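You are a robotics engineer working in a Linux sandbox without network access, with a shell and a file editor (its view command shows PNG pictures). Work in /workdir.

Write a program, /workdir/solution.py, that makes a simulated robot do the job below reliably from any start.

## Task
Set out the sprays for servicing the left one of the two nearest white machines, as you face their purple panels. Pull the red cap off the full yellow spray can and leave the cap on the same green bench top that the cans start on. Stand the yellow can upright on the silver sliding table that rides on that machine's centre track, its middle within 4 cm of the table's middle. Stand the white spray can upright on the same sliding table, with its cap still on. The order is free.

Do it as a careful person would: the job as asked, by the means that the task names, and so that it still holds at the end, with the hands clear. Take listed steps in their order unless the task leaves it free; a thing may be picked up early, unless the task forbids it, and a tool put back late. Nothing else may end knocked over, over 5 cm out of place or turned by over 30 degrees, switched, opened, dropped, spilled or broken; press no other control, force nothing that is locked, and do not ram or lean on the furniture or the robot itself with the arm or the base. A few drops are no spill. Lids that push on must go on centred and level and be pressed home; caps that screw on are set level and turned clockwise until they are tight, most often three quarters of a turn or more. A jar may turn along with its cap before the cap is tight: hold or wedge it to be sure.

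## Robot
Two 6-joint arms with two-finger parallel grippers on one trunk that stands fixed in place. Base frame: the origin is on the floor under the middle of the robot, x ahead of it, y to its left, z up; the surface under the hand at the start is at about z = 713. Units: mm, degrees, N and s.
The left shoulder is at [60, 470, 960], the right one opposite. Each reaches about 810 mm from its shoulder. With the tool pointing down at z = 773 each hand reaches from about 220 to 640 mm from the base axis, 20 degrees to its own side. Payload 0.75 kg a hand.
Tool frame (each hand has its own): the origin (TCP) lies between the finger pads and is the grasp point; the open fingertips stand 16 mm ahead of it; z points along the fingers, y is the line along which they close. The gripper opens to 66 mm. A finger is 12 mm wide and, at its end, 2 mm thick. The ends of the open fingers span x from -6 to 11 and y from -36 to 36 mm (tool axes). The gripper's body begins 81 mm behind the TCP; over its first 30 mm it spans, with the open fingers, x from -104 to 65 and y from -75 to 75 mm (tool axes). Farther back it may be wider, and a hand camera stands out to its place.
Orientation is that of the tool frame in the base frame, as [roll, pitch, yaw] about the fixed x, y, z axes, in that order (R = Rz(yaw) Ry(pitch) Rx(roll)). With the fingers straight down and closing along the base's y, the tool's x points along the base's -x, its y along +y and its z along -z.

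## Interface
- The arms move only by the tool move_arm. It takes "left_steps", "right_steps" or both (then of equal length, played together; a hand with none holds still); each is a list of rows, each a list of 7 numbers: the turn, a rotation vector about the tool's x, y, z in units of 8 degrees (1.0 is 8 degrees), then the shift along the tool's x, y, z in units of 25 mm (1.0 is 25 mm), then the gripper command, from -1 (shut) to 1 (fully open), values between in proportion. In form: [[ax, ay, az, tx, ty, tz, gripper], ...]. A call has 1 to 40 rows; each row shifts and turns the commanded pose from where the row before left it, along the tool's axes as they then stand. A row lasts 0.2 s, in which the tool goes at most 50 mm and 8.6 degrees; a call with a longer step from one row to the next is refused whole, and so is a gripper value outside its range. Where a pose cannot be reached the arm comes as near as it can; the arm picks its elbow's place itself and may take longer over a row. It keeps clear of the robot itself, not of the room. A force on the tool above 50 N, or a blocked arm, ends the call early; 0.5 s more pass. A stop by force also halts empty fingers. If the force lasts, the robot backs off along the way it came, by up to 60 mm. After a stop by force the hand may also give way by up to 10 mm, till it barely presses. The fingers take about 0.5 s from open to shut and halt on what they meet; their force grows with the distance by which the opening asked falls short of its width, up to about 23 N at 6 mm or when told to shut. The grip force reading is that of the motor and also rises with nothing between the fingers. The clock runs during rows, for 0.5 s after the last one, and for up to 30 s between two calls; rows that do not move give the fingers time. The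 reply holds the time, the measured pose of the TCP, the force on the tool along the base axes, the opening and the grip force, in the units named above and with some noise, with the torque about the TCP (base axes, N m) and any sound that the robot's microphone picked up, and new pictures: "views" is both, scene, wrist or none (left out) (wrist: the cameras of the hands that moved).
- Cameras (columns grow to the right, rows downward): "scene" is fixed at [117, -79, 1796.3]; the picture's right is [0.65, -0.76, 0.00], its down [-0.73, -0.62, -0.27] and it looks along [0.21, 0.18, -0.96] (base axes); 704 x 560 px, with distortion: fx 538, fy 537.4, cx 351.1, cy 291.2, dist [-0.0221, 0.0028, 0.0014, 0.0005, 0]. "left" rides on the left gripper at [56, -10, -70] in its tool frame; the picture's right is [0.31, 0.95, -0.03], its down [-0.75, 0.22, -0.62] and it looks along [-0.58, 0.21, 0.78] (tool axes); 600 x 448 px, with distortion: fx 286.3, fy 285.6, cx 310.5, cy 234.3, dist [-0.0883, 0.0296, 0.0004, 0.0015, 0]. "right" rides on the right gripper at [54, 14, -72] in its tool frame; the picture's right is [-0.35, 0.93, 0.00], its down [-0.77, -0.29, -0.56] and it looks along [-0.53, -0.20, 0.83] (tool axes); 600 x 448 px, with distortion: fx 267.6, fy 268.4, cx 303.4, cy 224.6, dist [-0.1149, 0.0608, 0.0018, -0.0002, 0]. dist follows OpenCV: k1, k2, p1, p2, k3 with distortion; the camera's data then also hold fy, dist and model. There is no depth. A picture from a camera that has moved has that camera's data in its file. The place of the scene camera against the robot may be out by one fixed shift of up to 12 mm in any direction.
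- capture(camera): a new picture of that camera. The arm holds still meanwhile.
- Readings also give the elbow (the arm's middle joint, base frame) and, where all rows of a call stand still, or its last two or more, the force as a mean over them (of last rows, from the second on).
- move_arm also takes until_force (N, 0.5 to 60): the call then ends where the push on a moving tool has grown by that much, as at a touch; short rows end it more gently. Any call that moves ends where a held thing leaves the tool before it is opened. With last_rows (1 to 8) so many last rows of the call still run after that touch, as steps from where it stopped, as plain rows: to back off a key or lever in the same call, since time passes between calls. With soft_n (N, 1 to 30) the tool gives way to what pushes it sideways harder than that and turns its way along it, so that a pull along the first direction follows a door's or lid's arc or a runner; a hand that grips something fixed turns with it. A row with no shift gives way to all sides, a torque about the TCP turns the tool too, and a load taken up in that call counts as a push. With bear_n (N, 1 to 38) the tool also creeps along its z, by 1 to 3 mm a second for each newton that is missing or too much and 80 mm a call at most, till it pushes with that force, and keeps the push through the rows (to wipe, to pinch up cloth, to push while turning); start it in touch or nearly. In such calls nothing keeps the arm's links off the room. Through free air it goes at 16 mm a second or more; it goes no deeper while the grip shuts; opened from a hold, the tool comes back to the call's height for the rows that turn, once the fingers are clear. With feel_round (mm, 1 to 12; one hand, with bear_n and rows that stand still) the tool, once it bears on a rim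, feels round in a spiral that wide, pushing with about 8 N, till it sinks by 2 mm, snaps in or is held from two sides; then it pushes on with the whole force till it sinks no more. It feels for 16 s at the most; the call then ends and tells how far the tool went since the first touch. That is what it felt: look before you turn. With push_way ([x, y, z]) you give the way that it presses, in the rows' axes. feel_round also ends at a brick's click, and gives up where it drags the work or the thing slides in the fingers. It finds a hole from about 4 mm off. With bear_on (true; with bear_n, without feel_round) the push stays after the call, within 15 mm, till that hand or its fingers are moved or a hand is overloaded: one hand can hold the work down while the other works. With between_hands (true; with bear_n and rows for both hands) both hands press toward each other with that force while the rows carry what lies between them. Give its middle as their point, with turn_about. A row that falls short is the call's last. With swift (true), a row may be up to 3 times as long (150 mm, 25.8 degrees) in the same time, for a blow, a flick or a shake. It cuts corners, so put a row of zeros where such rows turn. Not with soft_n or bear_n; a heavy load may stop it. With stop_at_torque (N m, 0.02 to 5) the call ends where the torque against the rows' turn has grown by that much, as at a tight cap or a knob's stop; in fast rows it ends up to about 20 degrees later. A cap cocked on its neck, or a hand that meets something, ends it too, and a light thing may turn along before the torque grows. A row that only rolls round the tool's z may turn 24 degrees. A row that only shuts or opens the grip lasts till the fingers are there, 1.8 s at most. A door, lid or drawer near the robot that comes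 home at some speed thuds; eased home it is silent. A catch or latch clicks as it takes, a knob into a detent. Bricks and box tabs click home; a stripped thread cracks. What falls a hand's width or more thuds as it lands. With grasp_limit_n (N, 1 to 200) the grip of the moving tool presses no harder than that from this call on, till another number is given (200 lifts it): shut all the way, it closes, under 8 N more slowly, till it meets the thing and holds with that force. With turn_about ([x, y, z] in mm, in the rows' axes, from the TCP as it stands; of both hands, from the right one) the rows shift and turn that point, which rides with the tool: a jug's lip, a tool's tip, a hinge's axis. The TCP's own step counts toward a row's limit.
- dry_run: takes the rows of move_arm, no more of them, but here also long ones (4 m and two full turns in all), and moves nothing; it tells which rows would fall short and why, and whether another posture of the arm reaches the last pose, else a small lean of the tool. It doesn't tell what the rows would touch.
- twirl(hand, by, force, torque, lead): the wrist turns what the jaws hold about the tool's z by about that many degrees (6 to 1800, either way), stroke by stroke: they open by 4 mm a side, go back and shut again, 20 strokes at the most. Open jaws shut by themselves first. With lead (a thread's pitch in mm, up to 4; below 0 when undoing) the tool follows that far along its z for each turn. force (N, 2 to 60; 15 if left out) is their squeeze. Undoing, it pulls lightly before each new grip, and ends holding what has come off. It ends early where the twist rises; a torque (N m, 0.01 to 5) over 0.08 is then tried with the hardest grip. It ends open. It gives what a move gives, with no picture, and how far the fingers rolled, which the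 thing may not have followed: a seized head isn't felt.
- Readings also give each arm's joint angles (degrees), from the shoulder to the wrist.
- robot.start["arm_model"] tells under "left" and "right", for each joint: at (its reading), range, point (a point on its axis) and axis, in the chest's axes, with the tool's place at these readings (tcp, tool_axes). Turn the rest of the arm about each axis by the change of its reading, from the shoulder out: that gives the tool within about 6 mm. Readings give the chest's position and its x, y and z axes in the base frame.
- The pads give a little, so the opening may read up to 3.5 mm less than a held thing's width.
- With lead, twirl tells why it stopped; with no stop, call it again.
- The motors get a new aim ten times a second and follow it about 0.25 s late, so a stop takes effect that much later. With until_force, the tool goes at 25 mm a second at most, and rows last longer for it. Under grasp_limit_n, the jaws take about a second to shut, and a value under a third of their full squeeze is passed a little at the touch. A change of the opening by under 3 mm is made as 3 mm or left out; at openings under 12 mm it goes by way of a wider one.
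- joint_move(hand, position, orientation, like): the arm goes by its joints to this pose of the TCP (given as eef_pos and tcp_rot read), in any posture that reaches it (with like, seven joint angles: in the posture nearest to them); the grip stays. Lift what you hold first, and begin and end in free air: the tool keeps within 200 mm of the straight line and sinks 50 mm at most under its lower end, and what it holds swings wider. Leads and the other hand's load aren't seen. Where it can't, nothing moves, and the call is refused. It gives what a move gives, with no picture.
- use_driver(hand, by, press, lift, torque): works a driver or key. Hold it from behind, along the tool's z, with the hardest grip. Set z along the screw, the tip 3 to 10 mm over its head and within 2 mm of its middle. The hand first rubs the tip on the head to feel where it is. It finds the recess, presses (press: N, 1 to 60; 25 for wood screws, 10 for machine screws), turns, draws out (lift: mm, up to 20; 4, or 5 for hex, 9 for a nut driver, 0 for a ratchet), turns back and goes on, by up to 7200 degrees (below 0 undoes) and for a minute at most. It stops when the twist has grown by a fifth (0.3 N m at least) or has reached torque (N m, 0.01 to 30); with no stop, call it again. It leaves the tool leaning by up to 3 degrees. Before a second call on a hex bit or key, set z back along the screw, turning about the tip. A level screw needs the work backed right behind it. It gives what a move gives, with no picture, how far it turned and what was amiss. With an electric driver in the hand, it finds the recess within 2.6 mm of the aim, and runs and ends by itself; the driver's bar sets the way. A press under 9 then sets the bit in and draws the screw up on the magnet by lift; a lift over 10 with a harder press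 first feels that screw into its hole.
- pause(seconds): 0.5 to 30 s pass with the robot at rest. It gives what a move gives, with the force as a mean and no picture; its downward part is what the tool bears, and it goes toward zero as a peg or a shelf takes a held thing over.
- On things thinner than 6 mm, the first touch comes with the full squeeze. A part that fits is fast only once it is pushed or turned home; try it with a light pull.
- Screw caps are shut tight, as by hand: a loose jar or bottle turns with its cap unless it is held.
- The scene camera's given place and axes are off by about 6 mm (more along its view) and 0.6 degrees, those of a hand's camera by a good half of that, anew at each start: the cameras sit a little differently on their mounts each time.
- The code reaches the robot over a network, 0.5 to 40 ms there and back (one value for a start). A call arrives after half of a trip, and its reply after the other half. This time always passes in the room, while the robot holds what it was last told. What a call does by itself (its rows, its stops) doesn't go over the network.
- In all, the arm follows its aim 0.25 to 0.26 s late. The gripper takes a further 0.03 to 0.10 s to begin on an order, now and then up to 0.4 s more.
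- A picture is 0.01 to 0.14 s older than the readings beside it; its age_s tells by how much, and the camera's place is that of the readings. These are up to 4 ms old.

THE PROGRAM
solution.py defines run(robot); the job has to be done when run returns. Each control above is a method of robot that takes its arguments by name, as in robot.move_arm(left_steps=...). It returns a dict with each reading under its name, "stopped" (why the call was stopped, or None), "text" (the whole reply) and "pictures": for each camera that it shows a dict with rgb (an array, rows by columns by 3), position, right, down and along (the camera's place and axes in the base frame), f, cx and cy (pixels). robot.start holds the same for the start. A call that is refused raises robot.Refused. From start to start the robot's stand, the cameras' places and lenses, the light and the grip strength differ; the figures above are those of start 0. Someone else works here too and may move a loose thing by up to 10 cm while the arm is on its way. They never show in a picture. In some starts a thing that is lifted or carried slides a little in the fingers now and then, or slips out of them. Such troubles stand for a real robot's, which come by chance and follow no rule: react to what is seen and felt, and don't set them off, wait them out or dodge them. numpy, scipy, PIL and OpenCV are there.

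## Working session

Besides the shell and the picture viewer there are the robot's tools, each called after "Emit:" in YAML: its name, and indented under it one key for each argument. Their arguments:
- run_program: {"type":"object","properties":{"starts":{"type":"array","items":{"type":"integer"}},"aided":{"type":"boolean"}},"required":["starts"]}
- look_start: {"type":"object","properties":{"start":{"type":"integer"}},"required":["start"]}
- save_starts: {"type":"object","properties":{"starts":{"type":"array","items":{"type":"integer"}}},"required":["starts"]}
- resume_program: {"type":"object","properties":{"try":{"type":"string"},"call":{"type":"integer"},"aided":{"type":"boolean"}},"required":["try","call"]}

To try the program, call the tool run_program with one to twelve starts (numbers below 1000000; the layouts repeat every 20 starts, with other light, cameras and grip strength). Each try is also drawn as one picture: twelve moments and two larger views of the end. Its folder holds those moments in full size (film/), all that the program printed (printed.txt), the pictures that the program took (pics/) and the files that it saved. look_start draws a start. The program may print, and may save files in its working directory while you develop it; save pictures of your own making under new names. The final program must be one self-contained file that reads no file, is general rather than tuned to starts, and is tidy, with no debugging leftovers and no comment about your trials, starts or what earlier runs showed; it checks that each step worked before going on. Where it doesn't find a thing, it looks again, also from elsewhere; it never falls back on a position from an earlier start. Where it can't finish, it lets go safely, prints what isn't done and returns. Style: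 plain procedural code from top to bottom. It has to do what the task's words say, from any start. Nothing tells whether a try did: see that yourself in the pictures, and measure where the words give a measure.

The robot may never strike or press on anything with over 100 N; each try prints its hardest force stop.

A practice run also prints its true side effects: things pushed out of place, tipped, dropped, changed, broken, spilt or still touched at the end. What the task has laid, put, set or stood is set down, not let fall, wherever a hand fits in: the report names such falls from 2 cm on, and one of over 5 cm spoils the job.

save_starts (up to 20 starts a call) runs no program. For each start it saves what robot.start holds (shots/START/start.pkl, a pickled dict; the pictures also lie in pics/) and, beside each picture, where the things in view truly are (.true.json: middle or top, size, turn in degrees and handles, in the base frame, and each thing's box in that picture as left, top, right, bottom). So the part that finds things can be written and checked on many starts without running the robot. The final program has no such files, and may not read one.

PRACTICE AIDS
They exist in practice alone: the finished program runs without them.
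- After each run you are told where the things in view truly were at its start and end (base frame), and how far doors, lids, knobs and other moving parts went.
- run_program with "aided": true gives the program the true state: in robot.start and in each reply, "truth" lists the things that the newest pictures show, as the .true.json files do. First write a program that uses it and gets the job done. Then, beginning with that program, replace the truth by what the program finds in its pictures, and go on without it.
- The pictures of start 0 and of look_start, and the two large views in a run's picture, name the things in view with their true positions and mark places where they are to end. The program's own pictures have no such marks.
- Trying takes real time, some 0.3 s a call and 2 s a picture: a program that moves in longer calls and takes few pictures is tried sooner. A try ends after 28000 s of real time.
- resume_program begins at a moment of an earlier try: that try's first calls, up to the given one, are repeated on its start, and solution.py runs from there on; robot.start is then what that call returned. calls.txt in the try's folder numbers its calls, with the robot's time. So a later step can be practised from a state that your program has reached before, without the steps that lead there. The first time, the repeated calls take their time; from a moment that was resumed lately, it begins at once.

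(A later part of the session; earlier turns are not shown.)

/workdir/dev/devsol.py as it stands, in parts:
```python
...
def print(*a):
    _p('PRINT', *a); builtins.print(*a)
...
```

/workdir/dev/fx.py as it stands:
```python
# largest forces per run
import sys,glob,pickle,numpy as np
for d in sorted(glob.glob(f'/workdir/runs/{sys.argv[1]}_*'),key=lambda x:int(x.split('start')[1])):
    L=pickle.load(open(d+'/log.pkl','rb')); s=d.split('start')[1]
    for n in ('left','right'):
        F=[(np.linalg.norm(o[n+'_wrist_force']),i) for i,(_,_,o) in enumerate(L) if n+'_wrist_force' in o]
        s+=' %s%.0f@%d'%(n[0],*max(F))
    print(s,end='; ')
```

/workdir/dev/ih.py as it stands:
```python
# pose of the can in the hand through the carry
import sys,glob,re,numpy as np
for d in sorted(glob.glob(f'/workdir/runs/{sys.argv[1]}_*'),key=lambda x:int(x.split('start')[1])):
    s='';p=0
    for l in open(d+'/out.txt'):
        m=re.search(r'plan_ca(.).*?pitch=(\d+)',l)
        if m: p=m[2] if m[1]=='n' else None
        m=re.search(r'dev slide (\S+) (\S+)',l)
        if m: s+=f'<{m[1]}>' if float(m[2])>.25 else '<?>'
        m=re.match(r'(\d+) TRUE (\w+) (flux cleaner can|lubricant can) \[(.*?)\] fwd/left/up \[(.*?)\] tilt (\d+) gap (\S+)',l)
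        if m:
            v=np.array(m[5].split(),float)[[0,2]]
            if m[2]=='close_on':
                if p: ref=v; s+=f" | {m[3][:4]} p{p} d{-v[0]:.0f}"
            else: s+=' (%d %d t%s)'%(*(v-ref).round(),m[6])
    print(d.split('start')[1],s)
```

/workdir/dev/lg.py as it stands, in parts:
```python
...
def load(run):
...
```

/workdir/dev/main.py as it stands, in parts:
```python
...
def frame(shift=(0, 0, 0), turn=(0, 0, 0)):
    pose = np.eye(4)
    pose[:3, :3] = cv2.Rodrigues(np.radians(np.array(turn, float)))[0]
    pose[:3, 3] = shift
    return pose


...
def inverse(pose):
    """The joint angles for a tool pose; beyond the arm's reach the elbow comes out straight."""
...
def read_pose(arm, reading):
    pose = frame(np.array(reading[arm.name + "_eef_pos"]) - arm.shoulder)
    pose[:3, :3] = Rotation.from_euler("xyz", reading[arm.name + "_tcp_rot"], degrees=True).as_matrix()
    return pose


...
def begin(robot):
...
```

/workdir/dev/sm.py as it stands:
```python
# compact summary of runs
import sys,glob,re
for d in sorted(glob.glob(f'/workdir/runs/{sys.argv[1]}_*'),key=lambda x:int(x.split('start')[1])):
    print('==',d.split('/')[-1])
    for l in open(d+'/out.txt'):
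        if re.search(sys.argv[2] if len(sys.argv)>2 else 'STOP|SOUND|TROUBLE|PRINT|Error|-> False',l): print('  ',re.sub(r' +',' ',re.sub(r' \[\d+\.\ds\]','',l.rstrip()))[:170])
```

Emit:
run_program:
  starts: [76,58,70,66]
  aided: true

```text
start 76: the program ran to its end; ended at 340 s after 212 calls; force stops 0; side effects: none; picture: runs/023_start76/film.png
truly, at the start (base frame, mm): lubricant can middle [295.0, -169.0, 906.0], turned -87.0 degrees; first finished robot table middle [614.0, 31.0, 990.0], slid to 0.0 (shut 0.0, open 306.0); flux cleaner can middle [316.0, 13.0, 881.0], turned -167.0 degrees; can cap middle [295.0, -169.0, 1011.0], turned -87.0 degrees; first finished robot emergency stop middle [433.0, 250.0, 937.0], slid to 0.0 (shut 0.0, open 8.0); first finished robot start button middle [409.0, 250.0, 875.0], slid to -0.0 (shut 0.0, open 4.0); second finished robot emergency stop middle [398.0, -764.0, 937.0], slid to 0.0 (shut 0.0, open 8.0); second finished robot start button middle [374.0, -764.0, 875.0], slid to -0.0 (shut 0.0, open 4.0); iron heater unit middle [608.0, -393.0, 872.0], turned 4.0 degrees
truly, at the end (base frame, mm): lubricant can middle [593.0, 48.0, 1118.0], turned -25.0 degrees; first finished robot table middle [614.0, 31.0, 990.0], slid to 0.0 (shut 0.0, open 306.0); flux cleaner can middle [615.0, 170.0, 1092.0], turned -144.0 degrees; first finished robot emergency stop middle [433.0, 250.0, 937.0], slid to 0.0 (shut 0.0, open 8.0); second finished robot emergency stop middle [398.0, -764.0, 937.0], slid to 0.0 (shut 0.0, open 8.0); first finished robot start button middle [409.0, 250.0, 875.0], slid to -0.0 (shut 0.0, open 4.0); can cap middle [311.0, -301.0, 811.0], turned -86.0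 degrees; can cap middle [615.0, 170.0, 1171.0], turned -144.0 degrees
truly, parts that move: first finished robot table slides from 0 (shut) to 306 (open) mm: 0 at the start, 0 to 0 on the way, 0 at the end; first finished robot emergency stop slides from 0 (shut) to 8 (open) mm: 0 at the start, 0 to 0 on the way, 0 at the end; first finished robot start button slides from 0 (shut) to 4 (open) mm: -0 at the start, -0 to -0 on the way, -0 at the end; second finished robot emergency stop slides from 0 (shut) to 8 (open) mm: 0 at the start, 0 to 0 on the way, 0 at the end; second finished robot start button slides from 0 (shut) to 4 (open) mm: -0 at the start, -0 to -0 on the way, -0 at the end; first finished robot tool slide slides from 0 (shut) to 74 (open) mm: 0 at the start, 0 to 0 on the way, 0 at the end
Done: both cans stand on the table, the cap on the bench.

start 58: the program ran to its end; ended at 424 s after 296 calls; force stops 0; side effects: none; picture: runs/023_start58/film.png
truly, at the start (base frame, mm): lubricant can middle [298.0, -133.0, 936.0], turned -68.0 degrees; first finished robot table middle [612.0, 59.0, 1015.0], slid to 0.0 (shut 0.0, open 313.0); flux cleaner can middle [315.0, 51.0, 908.0], turned -176.0 degrees; first finished robot emergency stop middle [427.0, 282.0, 961.0], slid to 0.0 (shut 0.0, open 9.0); first finished robot start button middle [402.0, 282.0, 898.0], slid to -0.0 (shut 0.0, open 4.0); can cap middle [298.0, -133.0, 1048.0], turned -68.0 degrees; second finished robot emergency stop middle [395.0, -753.0, 961.0], slid to 0.0 (shut 0.0, open 9.0); second finished robot start button middle [370.0, -752.0, 898.0], slid to -0.0 (shut 0.0, open 4.0); waste glue jar middle [636.0, 472.0, 890.0], turned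 -95.0 degrees; can cap middle [315.0, 51.0, 993.0], turned -176.0 degrees
truly, at the end (base frame, mm): lubricant can middle [595.0, 73.0, 1151.0], turned -4.0 degrees; first finished robot table middle [612.0, 59.0, 1015.0], slid to 0.0 (shut 0.0, open 313.0); flux cleaner can middle [628.0, 199.0, 1124.0], turned -146.0 degrees; first finished robot emergency stop middle [427.0, 282.0, 961.0], slid to 0.0 (shut 0.0, open 9.0); first finished robot start button middle [402.0, 282.0, 898.0], slid to -0.0 (shut 0.0, open 4.0); second finished robot emergency stop middle [395.0, -753.0, 961.0], slid to 0.0 (shut 0.0, open 9.0); can cap middle [628.0, 199.0, 1208.0], turned -146.0 degrees; can cap middle [306.0, -263.0, 834.0], turned -70.0 degrees; second finished robot start button middle [370.0, -752.0, 898.0], slid to -0.0 (shut 0.0, open 4.0)
truly, parts that move: first finished robot table slides from 0 (shut) to 313 (open) mm: 0 at the start, 0 to 0 on the way, 0 at the end; first finished robot emergency stop slides from 0 (shut) to 9 (open) mm: 0 at the start, 0 to 0 on the way, 0 at the end; first finished robot start button slides from 0 (shut) to 4 (open) mm: -0 at the start, -0 to -0 on the way, -0 at the end; second finished robot emergency stop slides from 0 (shut) to 9 (open) mm: 0 at the start, 0 to 0 on the way, 0 at the end; second finished robot start button slides from 0 (shut) to 4 (open) mm: -0 at the start, -0 to -0 on the way, -0 at the end; first finished robot tool slide slides from 0 (shut) to 75 (open) mm: 0 at the start, 0 to 0 on the way, 0 at the end
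Trouble: the open can has shifted in the fingers.
Done: both cans stand on the table, the cap on the bench.

start 70: the program ran to its end; ended at 360 s after 215 calls; force stops 0; side effects: none; picture: runs/023_start70/film.png
truly, at the start (base frame, mm): lubricant can middle [309.0, -197.0, 795.0], turned -63.0 degrees; first finished robot table middle [585.0, -51.0, 864.0], slid to 0.0 (shut 0.0, open 268.0); flux cleaner can middle [321.0, -27.0, 772.0], turned 172.0 degrees; can cap middle [309.0, -197.0, 890.0], turned -63.0 degrees; can cap middle [321.0, -27.0, 843.0], turned 172.0 degrees; first finished robot emergency stop middle [447.0, 155.0, 817.0], slid to 0.0 (shut 0.0, open 7.0); first finished robot start button middle [426.0, 158.0, 763.0], slid to -0.0 (shut 0.0, open 4.0); waste glue jar middle [619.0, -404.0, 757.0], turned 2.0 degrees; lid middle [762.0, -422.0, 881.0], turned 69.0 degrees
truly, at the end (base frame, mm): lubricant can middle [587.0, -53.0, 980.0], turned -42.0 degrees; first finished robot table middle [585.0, -51.0, 864.0], slid to 0.0 (shut 0.0, open 268.0); flux cleaner can middle [521.0, -134.0, 956.0], turned -169.0 degrees
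truly, parts that move: first finished robot table slides from 0 (shut) to 268 (open) mm: 0 at the start, 0 to 0 on the way, 0 at the end; first finished robot emergency stop slides from 0 (shut) to 7 (open) mm: 0 at the start, 0 to 0 on the way, 0 at the end; first finished robot start button slides from 0 (shut) to 4 (open) mm: -0 at the start, -0 to -0 on the way, -0 at the end; first finished robot tool slide slides from 0 (shut) to 65 (open) mm: 0 at the start, 0 to 0 on the way, 0 at the end; first finished robot carriage slides from 0 (shut) to 314 (open) mm: 0 at the start, 0 to 0 on the way, 0 at the end; second finished robot emergency stop slides from 0 (shut) to 7 (open) mm: 0 at the start, 0 to 0 on the way, 0 at the end
Done: both cans stand on the table, the cap on the bench.

start 66: the program ran to its end; ended at 371 s after 245 calls; force stops 1, the hardest at 50 N; side effects: oil spray is still touched; picture: runs/023_start66/film.png
truly, at the start (base frame, mm): lubricant can middle [420.0, 37.0, 889.0], turned -94.0 degrees; first finished robot table middle [734.0, 199.0, 969.0], slid to 0.0 (shut 0.0, open 300.0); flux cleaner can middle [445.0, 207.0, 864.0], turned 172.0 degrees; can cap middle [445.0, 207.0, 942.0], turned 172.0 degrees; second finished robot emergency stop middle [463.0, -561.0, 917.0], slid to 0.0 (shut 0.0, open 8.0); can cap middle [420.0, 37.0, 993.0], turned -94.0 degrees; second finished robot start button middle [440.0, -558.0, 857.0], slid to -0.0 (shut 0.0, open 4.0)
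truly, at the end (base frame, mm): lubricant can middle [714.0, 205.0, 1096.0], turned -19.0 degrees; first finished robot table middle [735.0, 199.0, 969.0], slid to 0.0 (shut 0.0, open 300.0); flux cleaner can middle [720.0, 338.0, 1071.0], turned -145.0 degrees; can cap middle [720.0, 338.0, 1149.0], turned -145.0 degrees; first finished robot tool slide middle [1033.0, 349.0, 1265.0], slid to 0.0 (shut 0.0, open 72.0); second finished robot emergency stop middle [463.0, -561.0, 917.0], slid to 0.0 (shut 0.0, open 8.0); second finished robot start button middle [440.0, -558.0, 857.0], slid to -0.0 (shut 0.0, open 4.0)
truly, parts that move: first finished robot table slides from 0 (shut) to 300 (open) mm: 0 at the start, 0 to 0 on the way, 0 at the end; second finished robot emergency stop slides from 0 (shut) to 8 (open) mm: 0 at the start, 0 to 0 on the way, 0 at the end; second finished robot start button slides from 0 (shut) to 4 (open) mm: -0 at the start, -0 to -0 on the way, -0 at the end; first finished robot emergency stop slides from 0 (shut) to 8 (open) mm: 0 at the start, 0 to 0 on the way, 0 at the end; first finished robot start button slides from 0 (shut) to 4 (open) mm: -0 at the start, -0 to -0 on the way, -0 at the end; first finished robot tool slide slides from 0 (shut) to 72 (open) mm: 0 at the start, 0 to 0 on the way, 0 at the end
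Trouble: the left arm was stopped: stopped in row 8 (left hand): the force on the tool passed its limit at 50 N (the readings are from after the stop); the commanded pose is now the measured one.
Trouble while letting go: the left wrist cannot turn that far.
Not done: the white can is not seen standing on the table.
```

```bash
cd /workdir/dev && python sm.py 023 'STOP|SOUND|TROUBLE|PRINT|Error|-> False|dev lean|dev side|dev slide'; python ih.py 023; python fx.py 023; echo; tail -n 45 ../runs/023_start66/out.txt | cut -c1-220
```

```text
== 023_start58
   64 dev slide -2 0.82
   64 dev lean [ 0. 11. 6.] 0.63
   64 dev side 0.07
   68 dev slide -2 0.75
   SOUND 153 pop
   184 dev slide -9 0.55
   184 dev lean [0. 9. 1.] 0.85
   184 dev side 0.85
   185 move_to_table TROUBLE the open can has shifted in the fingers
   PRINT Trouble: the open can has shifted in the fingers.
   211 detect -> False {name=yellow can shape=[-311. -99.8 34.6 264.5] foot=0.00 measured=True seen=False}
   243 dev slide 0 0.59
   243 dev lean [ 0. 0. -2.] 0.83
   243 dev side 0.83
   247 dev slide -1 0.92
   251 dev lean [0. 2. 4.] 0.92
   251 dev side 0.91
   289 detect -> False {name=yellow can shape=[-13.1 12.9 34.6 264.5] foot=219.43 measured=True seen=False}
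   PRINT Done: both cans stand on the table, the cap on the bench.
== 023_start66
   64 dev slide -8 0.70
   64 dev lean [0. 8. 9.] 0.63
   64 dev side 0.01
   68 dev slide -5 0.90
   SOUND 157 pop
   187 dev slide -4 0.70
   187 dev lean [ 0. 0. -6.] 0.87
   187 dev side 0.73
   192 dev slide -3 0.95
   196 dev lean [0. 1. 2.] 0.85
   196 dev side 0.91
   224 detect -> False {name=yellow can shape=[-21.3 3.4 33.1 246.1] foot=210.86 measured=True seen=False}
   224 detect -> False {name=open can shape=[-21.3 3.4 33.1 246.1] foot=210.86 measured=True seen=False}
   227 detect -> False {name=yellow can shape=[-21.3 3.4 33.1 246.1] foot=210.86 measured=True seen=False}
   227 detect -> False {name=open can shape=[-21.3 3.4 33.1 246.1] foot=210.86 measured=True seen=False}
   230 detect -> False {name=yellow can shape=[-21.3 3.4 33.1 246.1] foot=210.86 measured=True seen=False}
   230 detect -> False {name=open can shape=[-21.3 3.4 33.1 246.1] foot=210.86 measured=True seen=False}
   233 detect -> False {name=yellow can shape=[-21.3 3.4 33.1 246.1] foot=210.86 measured=True seen=False}
   236 detect -> False {name=white can shape=[-31.4 137.9 32.9 195.2] foot=211.46 measured=True seen=False}
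   238 detect -> False {name=white can shape=[-31.4 137.9 32.9 195.2] foot=211.46 measured=True seen=False}
   STOP 240 stopped in row 8 (left hand): the force on the tool passed its limit at 50 N (the readings are from after the stop); the commanded pose is now the measured one
   240 travel TROUBLE the left arm was stopped: stopped in row 8 (left hand): the force on the tool passed its limit at 50 N (the readings are from after the stop); the comm
   240 find TROUBLE the left arm was stopped: stopped in row 8 (left hand): the force on the tool passed its limit at 50 N (the readings are from after the stop); the comman
   PRINT Trouble: the left arm was stopped: stopped in row 8 (left hand): the force on the tool passed its limit at 50 N (the readings are from after the stop); the commande
   242 let_go TROUBLE the left wrist cannot turn that far
   PRINT Trouble while letting go: the left wrist cannot turn that far.
   PRINT Not done: the white can is not seen standing on the table.
== 023_start70
   54 dev slide -4 0.72
   54 dev lean [ 0. -2. 0.] 0.35
   54 dev side 0.66
   58 dev slide -5 0.88
   SOUND 136 pop
   166 dev slide -2 0.26
   166 dev lean [ 0. -1. 1.] 0.46
   166 dev side 0.63
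   170 dev slide -2 0.95
   174 dev lean [ 0. -1. 0.] 0.86
   174 dev side 0.93
   208 detect -> False {name=yellow can shape=[ 2.8 -3. 27.8 223.1] foot=187.74 measured=True seen=False}
   PRINT Done: both cans stand on the table, the cap on the bench.
== 023_start76
   56 dev slide -5 0.71
   56 dev lean [ 0. 18. 16.] 0.55
   56 dev side 0.02
   60 dev slide -3 0.84
   SOUND 137 pop
   169 dev slide 0 0.55
   169 dev lean [ 0. -2. -3.] 0.76
   169 dev side 0.85
   173 dev slide 2 0.93
   177 dev lean [0. 0. 2.] 0.91
   177 dev side 0.91
   205 detect -> False {name=yellow can shape=[-15.9 18.1 31.3 248.8] foot=215.92 measured=True seen=False}
   PRINT Done: both cans stand on the table, the cap on the bench.
58  | flux p8 d27 (0 0 t0)<-2> (-3 -4 t2)<-2> (-3 -5 t4) | lubr p13 d27 (4 0 t8)<-9> (-2 4 t1) | lubr p13 d28 (1 0 t1)<0> (0 0 t1)<-1> (2 -2 t3) (2 -2 t3)
66  | flux p8 d30 (1 0 t0)<-8> (1 -1 t1)<-5> (0 -6 t5) | lubr p13 d28 (0 1 t1)<-4> (-1 1 t1)<-3> (4 -2 t3) (3 -2 t3)
70  | flux p8 d18 (0 0 t1)<-4> (-3 -2 t2)<-5> (-5 -4 t5) | lubr p18 d18 (1 0 t1)<-2> (1 0 t1)<-2> (2 0 t3) (2 0 t3)
76  | flux p8 d28 (0 0 t1)<-5> (0 -2 t2)<-3> (1 -4 t3) | lubr p13 d29 (-1 0 t1)<0> (-2 0 t1)<2> (2 -2 t2) (1 -2 t2)
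58 l40@248 r27@166; 66 l37@219 r34@190; 70 l34@135 r30@148; 76 l31@188 r43@151; 
226 travel ( left [-22.1  -8.1  82.9  16.4  45.2 155.3]) -> None q[-20  37  43  -7 -12  18] F[-14.3, 3.6, -11.3] gap 65.7 [0.0s]
227 look ( left) -> view NOMATCH q[-20.  37.  43.  -7. -12.  18.] [0.1s]
227 detect  -> False {name=yellow can shape=[-21.3   3.4  33.1 246.1] foot=210.86 measured=True seen=False} [0.0s]
227 detect  -> False {name=open can shape=[-21.3   3.4  33.1 246.1] foot=210.86 measured=True seen=False} [0.0s]
229 travel ( left [-23.8 -12.4  93.4 -71.5  28.4 -52.3]) -> None q[-24  32  62 -38 -19  -6] F[2.7, -1.1, -5.9] gap 65.7 [0.0s]
230 look ( left) -> view NOMATCH q[-24.  32.  62. -38. -19.  -6.] [0.1s]
230 detect  -> False {name=yellow can shape=[-21.3   3.4  33.1 246.1] foot=210.86 measured=True seen=False} [0.0s]
230 fit_can  -> ([  8.8  28.9  33.1 246.1] 20.03 [0.  0.  0.1])  [0.0s]
230 fit_can  -> ([  0.7  43.4  33.1 246.1] 28.30 [0. 0. 0.])  [0.0s]
230 fit_can  -> ([-17.3  25.4  33.1 246.1] 28.30 [0. 0. 0.])  [0.0s]
230 detect  -> False {name=open can shape=[-21.3   3.4  33.1 246.1] foot=210.86 measured=True seen=False} [0.1s]
231 travel ( left [  0 -28  85   0 105   0]) -> None q[-19  51  18 -65 -13  51] F[-11.1, -1.7, 9.7] gap 65.7 [0.0s]
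232 travel ( right [  50.3    8.5   67.4  -13.4   26.2 -154.4]) -> None q[  50    8   67  -14   26 -154] F[-0.5, -3.8, -2.0] gap 65.9 [0.0s]
233 look ( right) -> view n128 rms 0.26 f10 s 1.035 [ -0.4 731.4 189.4 769.   -6. ] [ 1.2  0.4  0.3 -0.5  0.3 -0.  -0.  -0.5  0.1 -2.5  3.7  2.7 -1.  -1.9 -8.2] [0.2s]
233 detect  -> False {name=yellow can shape=[-21.3   3.4  33.1 246.1] foot=210.86 measured=True seen=False} [0.0s]
233 fit_can  -> ([-20.1   4.5  33.5 246.1] 1.25 [1.])  [0.0s]
233 fit_can  -> ([-20.2   4.5  33.5 246.1] 1.25 [1.])  [0.0s]
233 fit_can  -> ([-20.1   4.5  33.5 246.1] 1.25 [1.])  [0.0s]
233 detect  -> True {name=open can shape=[-20.1   4.5  33.1 246.1] foot=210.86 measured=True seen=True} [0.0s]
234 travel ( right [  0 -28  85   0 105   0]) -> None q[  0 -28  85   0 105   0] F[3.8, 0.6, -2.6] gap 65.9 [0.0s]
234 find  -> None  [1.3s]
235 travel ( left [-21.5 -21.2  96.1  -1.6  45.6 -44.9]) -> None q[-19  52  15 -64 -13  50] F[-8.6, -1.4, 11.3] gap 65.7 [0.0s]
236 look ( left) -> view NOMATCH q[-19.  52.  15. -64. -13.  50.] [0.1s]
236 detect  -> False {name=white can shape=[-31.4 137.9  32.9 195.2] foot=211.46 measured=True seen=False} [0.0s]
237 travel ( left [-27.7   4.3  51.9  14.5  88.7 -11.8]) -> None q[-19  52  15 -61 -13  47] F[-6.9, -2.3, 12.0] gap 65.7 [0.0s]
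238 look ( left) -> view NOMATCH q[-19.  52.  15. -61. -13.  47.] [0.1s]
238 detect  -> False {name=white can shape=[-31.4 137.9  32.9 195.2] foot=211.46 measured=True seen=False} [0.0s]
STOP 240 stopped in row 8 (left hand): the force on the tool passed its limit at 50 N (the readings are from after the stop); the commanded pose is now the measured one
240 travel TROUBLE the left arm was stopped: stopped in row 8 (left hand): the force on the tool passed its limit at 50 N (the readings are from after the stop); the commanded pose is now the measured one
240 find TROUBLE the left arm was stopped: stopped in row 8 (left hand): the force on the tool passed its limit at 50 N (the readings are from after the stop); the commanded pose is now the measured one
PRINT Trouble: the left arm was stopped: stopped in row 8 (left hand): the force on the tool passed its limit at 50 N (the readings are from after the stop); the commanded pose is now the measured one.
241 travel ( right [  0 -28  85   0 105   0]) -> None q[  0 -28  85   0 105   0] F[-2.2, -1.9, -4.6] gap 65.9 [0.0s]
241 let_go  -> None  [0.0s]
242 set_fingers ( left 1) -> 65.70 q[-23  55  18 -24 -25  41] F[2.6, -4.4, 4.4] gap 65.7 [0.0s]
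242 let_go TROUBLE the left wrist cannot turn that far
PRINT Trouble while letting go: the left wrist cannot turn that far.
243 travel ( right [ 41.1 -10.7  84.4   6.8  86.2 -16.2]) -> None q[ 41 -11  85   7  86 -16] F[-5.8, -5.5, -7.7] gap 65.9 [0.0s]
244 look ( right) -> view n125 rms 0.23 f10 s 1.035 [ -0.4 731.2 189.2 769.2  -6. ] [ 1.3  0.6  0.2 -0.5  0.3 -0.  -0.1 -0.6  0.2 -2.5  3.7  2.7 -1.  -1.9 -8.1] [0.2s]
244 fit_can  -> ([-291.  -323.2   31.1   45.1] 0.79 [0.9])  [0.0s]
244 fit_can  -> ([-291.  -323.2   31.1   45.1] 0.79 [0.9])  [0.0s]
244 fit_can  -> ([-291.  -323.2   31.1   45.1] 0.79 [0.9])  [0.0s]
244 detect  -> True {name=red cap shape=[-291.  -323.2   32.3   45.5] foot=0.00 measured=True seen=True} [0.0s]
245 travel ( right [  0 -28  85   0 105   0]) -> None q[  0 -27  85   0 105   0] F[9.6, 1.2, 15.0] gap 65.9 [0.0s]
245 find  -> None  [0.4s]
PRINT Not done: the white can is not seen standing on the table.
```

View /workdir/runs/023_start66/film.png

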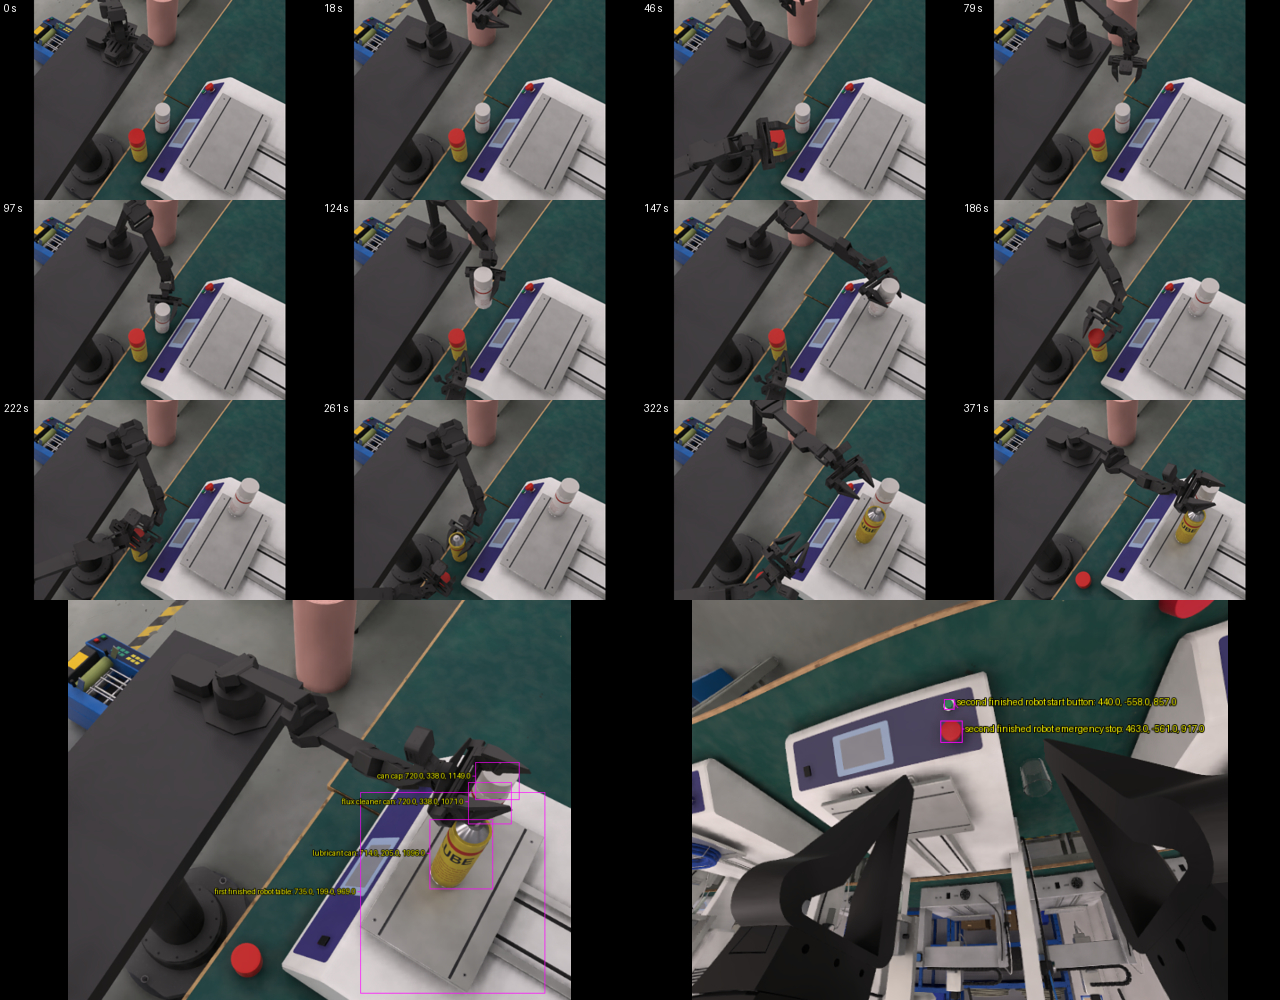

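```bash
cd /workdir/dev && awk '$1>=194 && $1<=227' ../runs/023_start66/out.txt | grep -v fit_can | sed -E 's/ +/ /g' | cut -c1-200; python - <<'E'
import pickle,numpy as np
L=pickle.load(open('/workdir/runs/023_start66/log.pkl','rb'))
for i in range(218,232):
    n,k,o=L[i]
    print(i,n,{a:(len(b) if isinstance(b,list) else b) for a,b in k.items()},o.get('left_joint angles'),o.get('t'))
    t=o.get('text','')
    for l in t.split('\n'):
        if not any(l.startswith(p) for p in ('t:','left_','right_','chest')): print('     ',l[:400])
E
```

```text
194 TRUE devlook lubricant can [-27. 9.6 362. ] fwd/left/up [-24.9 1. -34.6] tilt 3 gap 56.7
195 travel ( right [ 33.3 26.4 63.9 114.7 32.5 -41.3]) -> None q[ 33 26 64 115 33 -41] F[3.0, 0.7, -2.2] gap 65.9 [0.0s]
196 dev lean [0. 1. 2.] 0.85
196 dev side 0.91
197 TRUE set_down lubricant can [-27. 9.6 360. ] fwd/left/up [-25.6 0.6 -35.1] tilt 3 gap 56.7
198 dev 26.26 -0.59 (-10.90 5.70 -4.70)
199 dev 22.56 -0.44 (1.00 -0.70 3.20)
200 dev 19.26 -0.25 (2.70 -0.40 2.20)
201 dev 12.84 -0.24 (-4.10 2.80 -1.50)
202 dev 7.95 -0.20 (5.50 -1.90 4.70)
203 dev 1.67 -0.26 (-8.00 2.30 -2.90)
204 dev -2.63 -0.12 (-6.80 1.90 -1.20)
205 dev -3.84 0.13 (-28.90 11.80 -7.50)
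206 dev -3.94 0.52 (-22.10 9.00 -2.90)
208 set_fingers ( left 0.82) -> 59.80 q[-22 41 44 1 19 1] F[-9.2, 3.1, -4.1] gap 59.8 [0.0s]
209 set_fingers ( left 1) -> 65.70 q[-22 41 44 1 19 1] F[5.0, -1.1, 3.3] gap 65.7 [0.0s]
210 nudge -> [-0.4 -0.1 2.9] q[-23 41 43 4 19 -2] F[0.3, 2.1, -9.5] gap 65.7 [0.0s]
211 nudge -> [ 2.3 0.7 -4.8] q[-23 40 43 2 18 0] F[12.3, -6.5, -1.2] gap 65.7 [0.0s]
212 nudge -> [ 1.2 -1.3 -4.7] q[-22 40 43 4 17 -2] F[-21.8, 8.6, -5.5] gap 65.7 [0.0s]
213 nudge -> [0.4 1. 2.5] q[-22 40 42 2 16 0] F[-24.2, 8.6, -5.6] gap 65.7 [0.0s]
214 nudge -> [-0.5 -0.1 3.5] q[-22 41 42 3 15 0] F[-10.8, 6.0, -6.0] gap 65.7 [0.0s]
215 nudge -> [-0.2 -0.1 2.5] q[-22 41 41 3 15 -1] F[5.7, -3.2, -2.2] gap 65.7 [0.0s]
216 nudge -> [-0.2 -0.1 5.9] q[-22 41 41 3 14 -1] F[-10.6, 4.8, -7.4] gap 65.7 [0.0s]
217 nudge -> [-0.3 -0.2 2.8] q[-22 41 40 3 14 0] F[-21.7, 10.7, -7.6] gap 65.7 [0.0s]
218 nudge -> [ 0.1 -0.2 1.2] q[-22 41 39 3 13 0] F[-24.3, 10.6, -9.3] gap 65.7 [0.0s]
219 nudge -> [0.2 0. 0.5] q[-22 41 37 3 13 0] F[-31.7, 14.6, -12.3] gap 65.7 [0.0s]
220 set_down -> None [0.1s]
221 travel ( right [ 0 -28 85 0 105 0]) -> None q[ 0 -28 85 0 105 0] F[5.0, 0.5, 0.9] gap 65.9 [0.0s]
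222 travel ( left [ 0 -28 85 0 105 0]) -> None q[-22 14 75 25 1 -23] F[4.2, -3.5, -0.8] gap 65.7 [0.0s]
222 move_to_table -> None [3.1s]
223 travel ( left [-47.8 -10.1 57.4 24.9 97.7 17. ]) -> None q[-23 14 74 43 1 -40] F[-8.7, 9.6, -3.2] gap 65.7 [0.0s]
224 look ( left) -> view NOMATCH q[-23. 14. 74. 43. 1. -40.] [0.1s]
224 detect -> False {name=yellow can shape=[-21.3 3.4 33.1 246.1] foot=210.86 measured=True seen=False} [0.0s]
224 detect -> False {name=open can shape=[-21.3 3.4 33.1 246.1] foot=210.86 measured=True seen=False} [0.0s]
226 travel ( left [-22.1 -8.1 82.9 16.4 45.2 155.3]) -> None q[-20 37 43 -7 -12 18] F[-14.3, 3.6, -11.3] gap 65.7 [0.0s]
227 look ( left) -> view NOMATCH q[-20. 37. 43. -7. -12. 18.] [0.1s]
227 detect -> False {name=yellow can shape=[-21.3 3.4 33.1 246.1] foot=210.86 measured=True seen=False} [0.0s]
227 detect -> False {name=open can shape=[-21.3 3.4 33.1 246.1] foot=210.86 measured=True seen=False} [0.0s]
218 move_arm {'left_steps': 1} [22.5, 40.8, 0.0, 38.5, -2.8, 13.2, 0.5] 318.4
      left joints allow a turn about the tool's z of: [180.0, -170.0]
219 move_arm {'left_steps': 1} [22.5, 41.2, 0.0, 36.9, -2.6, 13.1, 0.2] 319.2
      left joints allow a turn about the tool's z of: [180.0, -170.0]
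220 move_arm {'left_steps': 10} [22.2, 14.4, 0.0, 75.2, -19.8, 1.4, 17.7] 321.8
      left joints allow a turn about the tool's z of: [290.0, -130.0]
221 move_arm {'right_steps': 27} [22.2, 14.3, 0.0, 75.3, -20.6, 1.4, 18.2] 327.9
      right joints allow a turn about the tool's z of: [170.0, -170.0]
222 move_arm {'left_steps': 22} [22.2, 14.3, 0.0, 75.3, -24.5, 1.4, 22.3] 328.6
      left hand out of reach, approached as far as the arm can: row 1 (row 1: the arm can't take that pose from this posture; short by 4.0 mm and 1.0 degrees)
      left joints allow a turn about the tool's z of: [280.0, -180.0]
223 move_arm {'left_steps': 34} [22.6, 14.3, 0.0, 74.0, -32.7, 1.0, 29.9] 330.0
      left hand out of reach, approached as far as the arm can: row 1 (row 1: the arm can't take that pose from this posture; short by 17.0 mm and 3.0 degrees)
      left joints allow a turn about the tool's z of: [340.0, -140.0]
224 capture {'camera': 'left'} None None
      taken
225 move_arm {'left_steps': 40} [19.9, 40.9, 0.0, 30.8, 48.8, -2.8, -39.9] 333.3
      left hand out of reach, approached as far as the arm can: row 4 (row 4: the arm is stretched; short by 5.0 mm and 1.0 degrees)
      left joints allow a turn about the tool's z of: [320.0, -60.0]
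226 move_arm {'left_steps': 5} [20.2, 36.7, 0.0, 42.7, 7.0, -12.0, -18.7] 334.9
      left joints allow a turn about the tool's z of: [160.0, -190.0]
227 capture {'camera': 'left'} None None
      taken
228 move_arm {'left_steps': 40} [21.7, 49.8, 0.0, 17.5, 73.7, -12.1, -68.4] 336.5
      left hand out of reach, approached as far as the arm can: row 3 (row 3: the arm is stretched; short by 5.0 mm and 3.0 degrees)
      left joints allow a turn about the tool's z of: [110.0, -270.0]
229 move_arm {'left_steps': 8} [23.6, 32.1, 0.0, 61.9, 38.5, -18.6, 5.5] 338.7
      left joints allow a turn about the tool's z of: [180.0, -170.0]
230 capture {'camera': 'left'} None None
      taken
231 move_arm {'left_steps': 40} [19.1, 50.9, 0.0, 17.3, 66.0, -13.1, -51.9] 340.4
      left hand out of reach, approached as far as the arm can: row 5 (row 5: the arm is stretched; short by 18.0 mm and 6.0 degrees)
      left joints allow a turn about the tool's z of: [130.0, -250.0]
```

```bash
cd /workdir/dev && cat > t29.py <<'E'
import pickle,glob,sys,numpy as np,re
for pat in sys.argv[1:]:
  for d in sorted(glob.glob(f'/workdir/runs/{pat}_*'),key=lambda x:int(x.split('start')[1])):
    try: L=pickle.load(open(d+'/log.pkl','rb'))
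    except Exception as e: continue
    s=d.split('/')[-1]
    for n in ('left','right'):
        Q=[(o[n+'_joint angles'][5],i) for i,(_,_,o) in enumerate(L) if n+'_joint angles' in o]
        E=[(o[n+'_joint angles'][3],i) for i,(_,_,o) in enumerate(L) if n+'_joint angles' in o]
        s+=' %s bend %.0f@%d elbow %.0f@%d'%(n[0],*min(Q),*min(E))
    print(s)
    for i,(n,k,o) in enumerate(L):
        for l in o.get('text','').split('\n'):
            if i and not any(l.startswith(p) for p in ('t:','left_','right_','chest','taken')) and 'joints allow' not in l and 'pop' not in l and n!='joint_move': print('     ',i,l[:150])
E
ls -d ../runs/* | sed 's/.*runs\///; s/_.*//' | uniq -c; python t29.py 018 021 022 023; python - <<'E'
import pickle
L=pickle.load(open('/workdir/runs/023_start66/log.pkl','rb'))
print({k:v for k,v in L[222][2].items() if k not in ('pictures','truth')})
print(L[1][2]['text'])
E
```

```text
      1 003
      1 004
      1 005
      1 006
      1 007
      1 008
      4 009
      6 010
      1 011
     12 012
      1 013
     12 014
      1 015
     12 016
      1 017
      4 018
      6 019
      4 020
     12 021
     10 022
      4 023
018_start44 l bend 21@189 elbow 34@93 r bend 20@52 elbow 45@17
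018_start53 l bend 22@208 elbow 47@198 r bend 36@20 elbow 60@24
018_start56 l bend 18@198 elbow 29@91 r bend 23@161 elbow 60@19
018_start58 l bend 17@231 elbow 29@102 r bend 20@60 elbow 47@17
021_start60 l bend 24@10 elbow 48@12 r bend 28@130 elbow 54@21
021_start61 l bend 17@183 elbow 47@193 r bend 23@51 elbow 46@19
021_start62 l bend 21@84 elbow 51@0 r bend 25@25 elbow 47@21
021_start63 l bend 21@85 elbow 39@99 r bend 28@17 elbow 56@21
021_start64 l bend 21@83 elbow 35@90 r bend 22@53 elbow 45@23
021_start65 l bend 19@222 elbow 23@100 r bend 29@188 elbow 56@21
021_start66 l bend 9@220 elbow 33@219 r bend 24@166 elbow 48@21
021_start67 l bend 22@57 elbow 49@14 r bend 21@25 elbow 55@19
021_start68 l bend 21@83 elbow 36@0 r bend 21@162 elbow 47@21
021_start69 l bend 27@192 elbow 52@14 r bend 37@126 elbow 48@19
021_start70 l bend 12@81 elbow 32@90 r bend 20@51 elbow 68@17
021_start71 l bend 19@61 elbow 44@88 r bend 29@132 elbow 52@20
022_start72 l bend 33@70 elbow 51@8 r bend 30@131 elbow 44@170
022_start73 l bend 21@202 elbow 52@210 r bend 30@17 elbow 46@53
022_start74 l bend 16@196 elbow 41@195 r bend 23@167 elbow 56@21
022_start75 l bend 19@84 elbow 44@86 r bend 29@17 elbow 61@19
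022_start76 l bend 18@206 elbow 15@197 r bend 21@163 elbow 61@19
022_start77 l bend 24@82 elbow 52@77 r bend 20@170 elbow 47@21
022_start78 l bend 17@229 elbow 28@100 r bend 36@19 elbow 59@23
022_start79 l bend 19@80 elbow 40@0 r bend 20@171 elbow 48@21
022_start90 l bend 12@84 elbow 30@87 r bend 22@21 elbow 46@17
022_start96 l bend 18@201 elbow 32@92 r bend 40@145 elbow 57@21
023_start58 l bend 18@285 elbow 29@99 r bend 31@23 elbow 44@63
023_start66 l bend -19@240 elbow 4@241 r bend 23@186 elbow 45@67
      222 left hand out of reach, approached as far as the arm can: row 1 (row 1: the arm can't take that pose from this posture; short by 4.0 mm and 1.0 degree
      223 left hand out of reach, approached as far as the arm can: row 1 (row 1: the arm can't take that pose from this posture; short by 17.0 mm and 3.0 degre
      225 left hand out of reach, approached as far as the arm can: row 4 (row 4: the arm is stretched; short by 5.0 mm and 1.0 degrees)
      228 left hand out of reach, approached as far as the arm can: row 3 (row 3: the arm is stretched; short by 5.0 mm and 3.0 degrees)
      231 left hand out of reach, approached as far as the arm can: row 5 (row 5: the arm is stretched; short by 18.0 mm and 6.0 degrees)
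      235 left hand out of reach, approached as far as the arm can: row 1 (row 1: the arm is stretched; short by 18.0 mm and 4.0 degrees)
      237 left hand out of reach, approached as far as the arm can: row 1 (row 1: the arm is stretched; short by 28.0 mm and 6.0 degrees)
      239 left hand out of reach, approached as far as the arm can: row 1 (row 1: the arm is stretched; short by 23.0 mm and 7.0 degrees)
      240 stops so far: 1, the hardest at 50 N
      240 stopped in row 8 (left hand): the force on the tool passed its limit at 50 N (the readings are from after the stop); the commanded pose is now the mea
      241 stops so far: 1, the hardest at 50 N
      242 stops so far: 1, the hardest at 50 N
      243 stops so far: 1, the hardest at 50 N
      245 stops so far: 1, the hardest at 50 N
023_start70 l bend 13@65 elbow 34@87 r bend 21@173 elbow 45@53
023_start76 l bend 18@201 elbow 33@93 r bend 40@148 elbow 45@55
{'stopped': None, 'text': "t: 328.6\nleft_eef_pos: [645.5, 232.8, 1234.7]\nleft_tcp_rot: [111.8, 87.7, 90.1]\nleft_wrist_force: [4.2, -3.5, -0.8]\nleft_moment: [-0.05, 0.05, 0.0]\nleft_finger_gap: 65.7\nleft_grip_force: 0.1\nleft_joint angles: [22.2, 14.3, 0.0, 75.3, -24.5, 1.4, 22.3]\nleft_elbow: [182.1, 420.1, 1236.1]\nleft hand out of reach, approached as far as the arm can: row 1 (row 1: the arm can't take that pose from this posture; short by 4.0 mm and 1.0 degrees)\nright_eef_pos: [287.1, -470.7, 1224.0]\nright_tcp_rot: [179.9, 17.7, 179.6]\nright_wrist_force: [4.0, 2.1, 0.5]\nright_moment: [-0.09, -0.29, -0.09]\nright_finger_gap: 65.9\nright_grip_force: 0.1\nright_joint angles: [-0.1, -27.7, 0.0, 85.2, 0.0, 104.8, 0.2]\nright_elbow: [-27.0, -470.1, 1253.1]\nleft joints allow a turn about the tool's z of: [280.0, -180.0]\nchest position: [-0.1, 0.0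, 960.1]\nchest axes: [[1.0, 0.0, 0.0], [0.0, 1.0, 0.0], [0.0, 0.0, 1.0]]", 't': 328.6, 'left_eef_pos': [645.5, 232.8, 1234.7], 'left_tcp_rot': [111.8, 87.7, 90.1], 'left_wrist_force': [4.2, -3.5, -0.8], 'left_moment': [-0.05, 0.05, 0.0], 'left_finger_gap': 65.7, 'left_grip_force': 0.1, 'left_joint angles': [22.2, 14.3, 0.0, 75.3, -24.5, 1.4, 22.3], 'left_elbow': [182.1, 420.1, 1236.1], 'left hand out of reach, approached as far as the arm can': "row 1 (row 1: the arm can't take that pose from this posture; short by 4.0 mm and 1.0 degrees)", 'right_eef_pos': [287.1, -470.7, 1224.0], 'right_tcp_rot': [179.9, 17.7, 179.6], 'right_wrist_force': [4.0, 2.1, 0.5], 'right_moment': [-0.09, -0.29, -0.09], 'right_finger_gap': 65.9, 'right_grip_force': 0.1, 'right_joint angles': [-0.1, -27.7, 0.0, 85.2, 0.0, 104.8, 0.2], 'right_elbow': [-27.0, -470.1, 1253.1], "left joints allow a turn about the tool's z of": [280.0, -180.0], 'chest position': [-0.1, 0.0, 960.1], 'chest axes': [[1.0, 0.0, 0.0], [0.0, 1.0, 0.0], [0.0, 0.0, 1.0]]}
t: 0.9
left_eef_pos: [278.5, 218.9, 1201.9]
left_tcp_rot: [179.6, -0.5, 179.9]
left_wrist_force: [0.1, -1.7, 0.7]
left_moment: [0.09, 0.04, 0.07]
left_finger_gap: 65.9
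left_grip_force: 0.1
left_joint angles: [48.9, 2.4, 0.0, 58.8, 0.2, 119.5, 48.8]
left_elbow: [107.9, 416.1, 1257.2]
right_eef_pos: [289.3, -469.3, 1215.7]
right_tcp_rot: [180.0, 15.4, -179.7]
right_wrist_force: [0.7, -1.3, -7.8]
right_moment: [0.12, 0.42, 0.11]
right_finger_gap: 65.9
right_grip_force: 0.1
right_joint angles: [0.0, -26.7, 0.0, 85.9, 0.1, 105.4, -0.3]
right_elbow: [-21.1, -470.0, 1255.0]
chest position: [-0.1, 0.0, 960.1]
chest axes: [[1.0, 0.0, 0.0], [0.0, 1.0, 0.0], [0.0, 0.0, 1.0]]
```

```bash
cd /workdir/dev && cat > t30.py <<'E'
# min commanded wrist bend and elbow along all rows
import pickle,glob,sys,numpy as np
from main import *
for pat in sys.argv[1:]:
  for d in sorted(glob.glob(f'/workdir/runs/{pat}_*'),key=lambda x:int(x.split('start')[1])):
    L=pickle.load(open(d+'/log.pkl','rb')); job=begin(SimpleNamespace(start=L[0][2])); s=d.split('/')[-1]
    for arm in (job.left,job.right):
        rec=[]
        for i,(n,k,o) in enumerate(L):
            if n=='joint_move' and k['hand']==arm.name:
                arm.aim=frame(np.array(k['position'])-arm.shoulder); arm.aim[:3,:3]=Rotation.from_euler('xyz',k['orientation'],degrees=True).as_matrix()
            for r in k.get(arm.name+'_steps',[]):
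                q0=inverse(arm.aim)
                arm.aim=arm.aim@frame(np.array(r[3:6])*25,np.array(r[:3])*8); q=inverse(arm.aim); rec.append((q[4],q[2],-abs(q-q0).max(),i))
            if o.get('stopped'): arm.aim=read_pose(arm,o)
        rec=np.array(rec)
        s+=' | '+' '.join('%s %.0f@%d'%(t,rec[:,j].min(),rec[rec[:,j].argmin(),3]) for j,t in enumerate(('bend','elbow','step')))
    print(s)
E
python t30.py 018 021 022 023; cat t13.py
```

```text
018_start44 | bend 21@86 elbow 33@93 step -7@171 | bend 20@52 elbow 45@17 step -6@206
018_start53 | bend 20@208 elbow 40@173 step -6@4 | bend 35@20 elbow 59@24 step -6@28
018_start56 | bend 13@168 elbow 29@93 step -11@168 | bend 22@161 elbow 60@19 step -6@23
018_start58 | bend 17@231 elbow 27@102 step -6@193 | bend 20@60 elbow 45@17 step -6@232
021_start60 | bend 24@10 elbow 47@12 step -6@6 | bend 28@130 elbow 53@23 step -6@197
021_start61 | bend 17@194 elbow 45@193 step -7@58 | bend 22@51 elbow 45@21 step -6@205
021_start62 | bend 21@84 elbow 55@86 step -6@10 | bend 25@25 elbow 46@21 step -6@118
021_start63 | bend 16@187 elbow 37@99 step -11@187 | bend 27@17 elbow 55@21 step -6@132
021_start64 | bend 21@201 elbow 33@90 step -6@8 | bend 21@53 elbow 44@23 step -6@23
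021_start65 | bend 17@195 elbow 23@102 step -8@195 | bend 29@188 elbow 56@23 step -6@140
021_start66 | bend 9@220 elbow 32@219 step -10@190 | bend 24@167 elbow 47@21 step -6@21
021_start67 | bend 22@57 elbow 48@14 step -6@10 | bend 20@25 elbow 54@19 step -6@25
021_start68 | bend 21@82 elbow 52@196 step -6@10 | bend 20@162 elbow 46@21 step -6@21
021_start69 | bend 27@192 elbow 51@14 step -6@14 | bend 37@126 elbow 47@19 step -6@21
021_start70 | bend 12@81 elbow 32@90 step -16@91 | bend 20@51 elbow 67@17 step -6@124
021_start71 | bend 19@59 elbow 43@88 step -7@89 | bend 29@131 elbow 51@20 step -6@90
022_start72 | bend 33@58 elbow 50@8 step -6@12 | bend 30@130 elbow 44@202 step -6@170
022_start73 | bend 20@204 elbow 51@212 step -7@60 | bend 30@17 elbow 44@53 step -6@23
022_start74 | bend 15@166 elbow 40@195 step -10@166 | bend 23@167 elbow 55@21 step -6@21
022_start75 | bend 19@84 elbow 44@86 step -6@87 | bend 28@17 elbow 60@19 step -6@25
022_start76 | bend 16@172 elbow 12@196 step -18@176 | bend 20@162 elbow 60@19 step -6@23
022_start77 | bend 24@85 elbow 51@86 step -6@12 | bend 20@170 elbow 46@21 step -6@21
022_start78 | bend 16@229 elbow 28@100 step -7@194 | bend 35@19 elbow 58@25 step -6@62
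022_start79 | bend 19@80 elbow 50@86 step -6@30 | bend 20@171 elbow 46@21 step -6@171
022_start90 | bend 12@85 elbow 30@87 step -18@88 | bend 22@21 elbow 46@17 step -6@19
022_start96 | bend 17@201 elbow 33@94 step -7@169 | bend 40@147 elbow 56@21 step -6@23
023_start58 | bend 16@285 elbow 27@99 step -20@185 | bend 31@23 elbow 44@67 step -6@94
023_start66 | bend 0@237 elbow 13@237 step -350@228 | bend 23@186 elbow 44@186 step -6@21
023_start70 | bend 13@87 elbow 32@87 step -15@88 | bend 20@173 elbow 44@53 step -6@122
023_start76 | bend 17@201 elbow 31@93 step -7@174 | bend 40@151 elbow 44@55 step -6@23
# planner over all layouts with a perfect kinematic robot and no vision
import os,sys;os.environ['DEVOUT']='/dev/null'
import main as M, tl, numpy as np, traceback
from scipy.spatial.transform import Rotation as Ro
from types import SimpleNamespace as NS
M.bare_share=lambda *a:1
def setup(i,err=0):
    t=tl.true(i)
    class R: start=tl.shot(i)
    job=M.begin(R())
    c=job.prior.copy(); c[0]=t['s']; c[2:5]=t['o']; c[5]=np.degrees(t['yaw'])
    if err: c[6:]=np.random.default_rng(err*100+i).normal(size=36).clip(-1.5,1.5)*M.SPREAD[6:]*0.7
    M.set_calibration(job,c,np.eye(42))
    F=M.robot_frame(c)
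    for can,k in ((job.white,'W'),(job.yellow,'Y')):
        p=M.carry_points(F,np.array(t[k]['centre'],float)); z=t[k]['foot_top_z']
        can.shape=np.array([p[0],p[1],t[k]['size'][0]/2,(z[1]-z[0])*(1.045 if k=='Y' else 1.04)]); can.seen=can.measured=True
    return job
if __name__=='__main__':
  for i in range(20):
    job=setup(i,int(sys.argv[1]))
    out=f"{i:2d} s{job.scale:.2f} r{job.white.shape[2]:.0f}"
    try:
        g,d=M.plan_can(job,job.white,M.white_spots(job))
        out+=f"| W b{job.white.shape[3]*.765-g.level:.0f} az{g.azimuth:.0f} p{g.pitch} -> {d.xy.round().astype(int)} az{d.azimuth:.0f} e{d.exit_pitch} m{M.best_drop(job,job.white,g,d.xy,[job.yellow])[0]:.0f}"
        job.white.shape[:2]=d.xy; job.white.foot=d.foot
        g,d=M.plan_can(job,job.yellow,M.yellow_spots(job))
        out+=f"| Y b{job.yellow.shape[3]*.815-g.level:.0f} L{M.levers(M.joints_for(job.left,M.grip_pose(g,g.lift_at,0)))[0][1]:.0f} az{g.azimuth:.0f} p{g.pitch} -> {d.xy.round().astype(int)} az{d.azimuth:.0f} e{d.exit_pitch} m{M.best_drop(job,job.yellow,g,d.xy,[job.white])[0]:.0f}"
        g,d=M.plan_cap(job,None)
        out+=f"| C az{g.azimuth:.0f} p{g.pitch} d{g.depth:.0f} -> {job.yellow.shape[1]-d.xy[1]:.0f} az{d.azimuth:.0f}"
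    except M.Trouble as e: out+=str(e)
    print(out)
```

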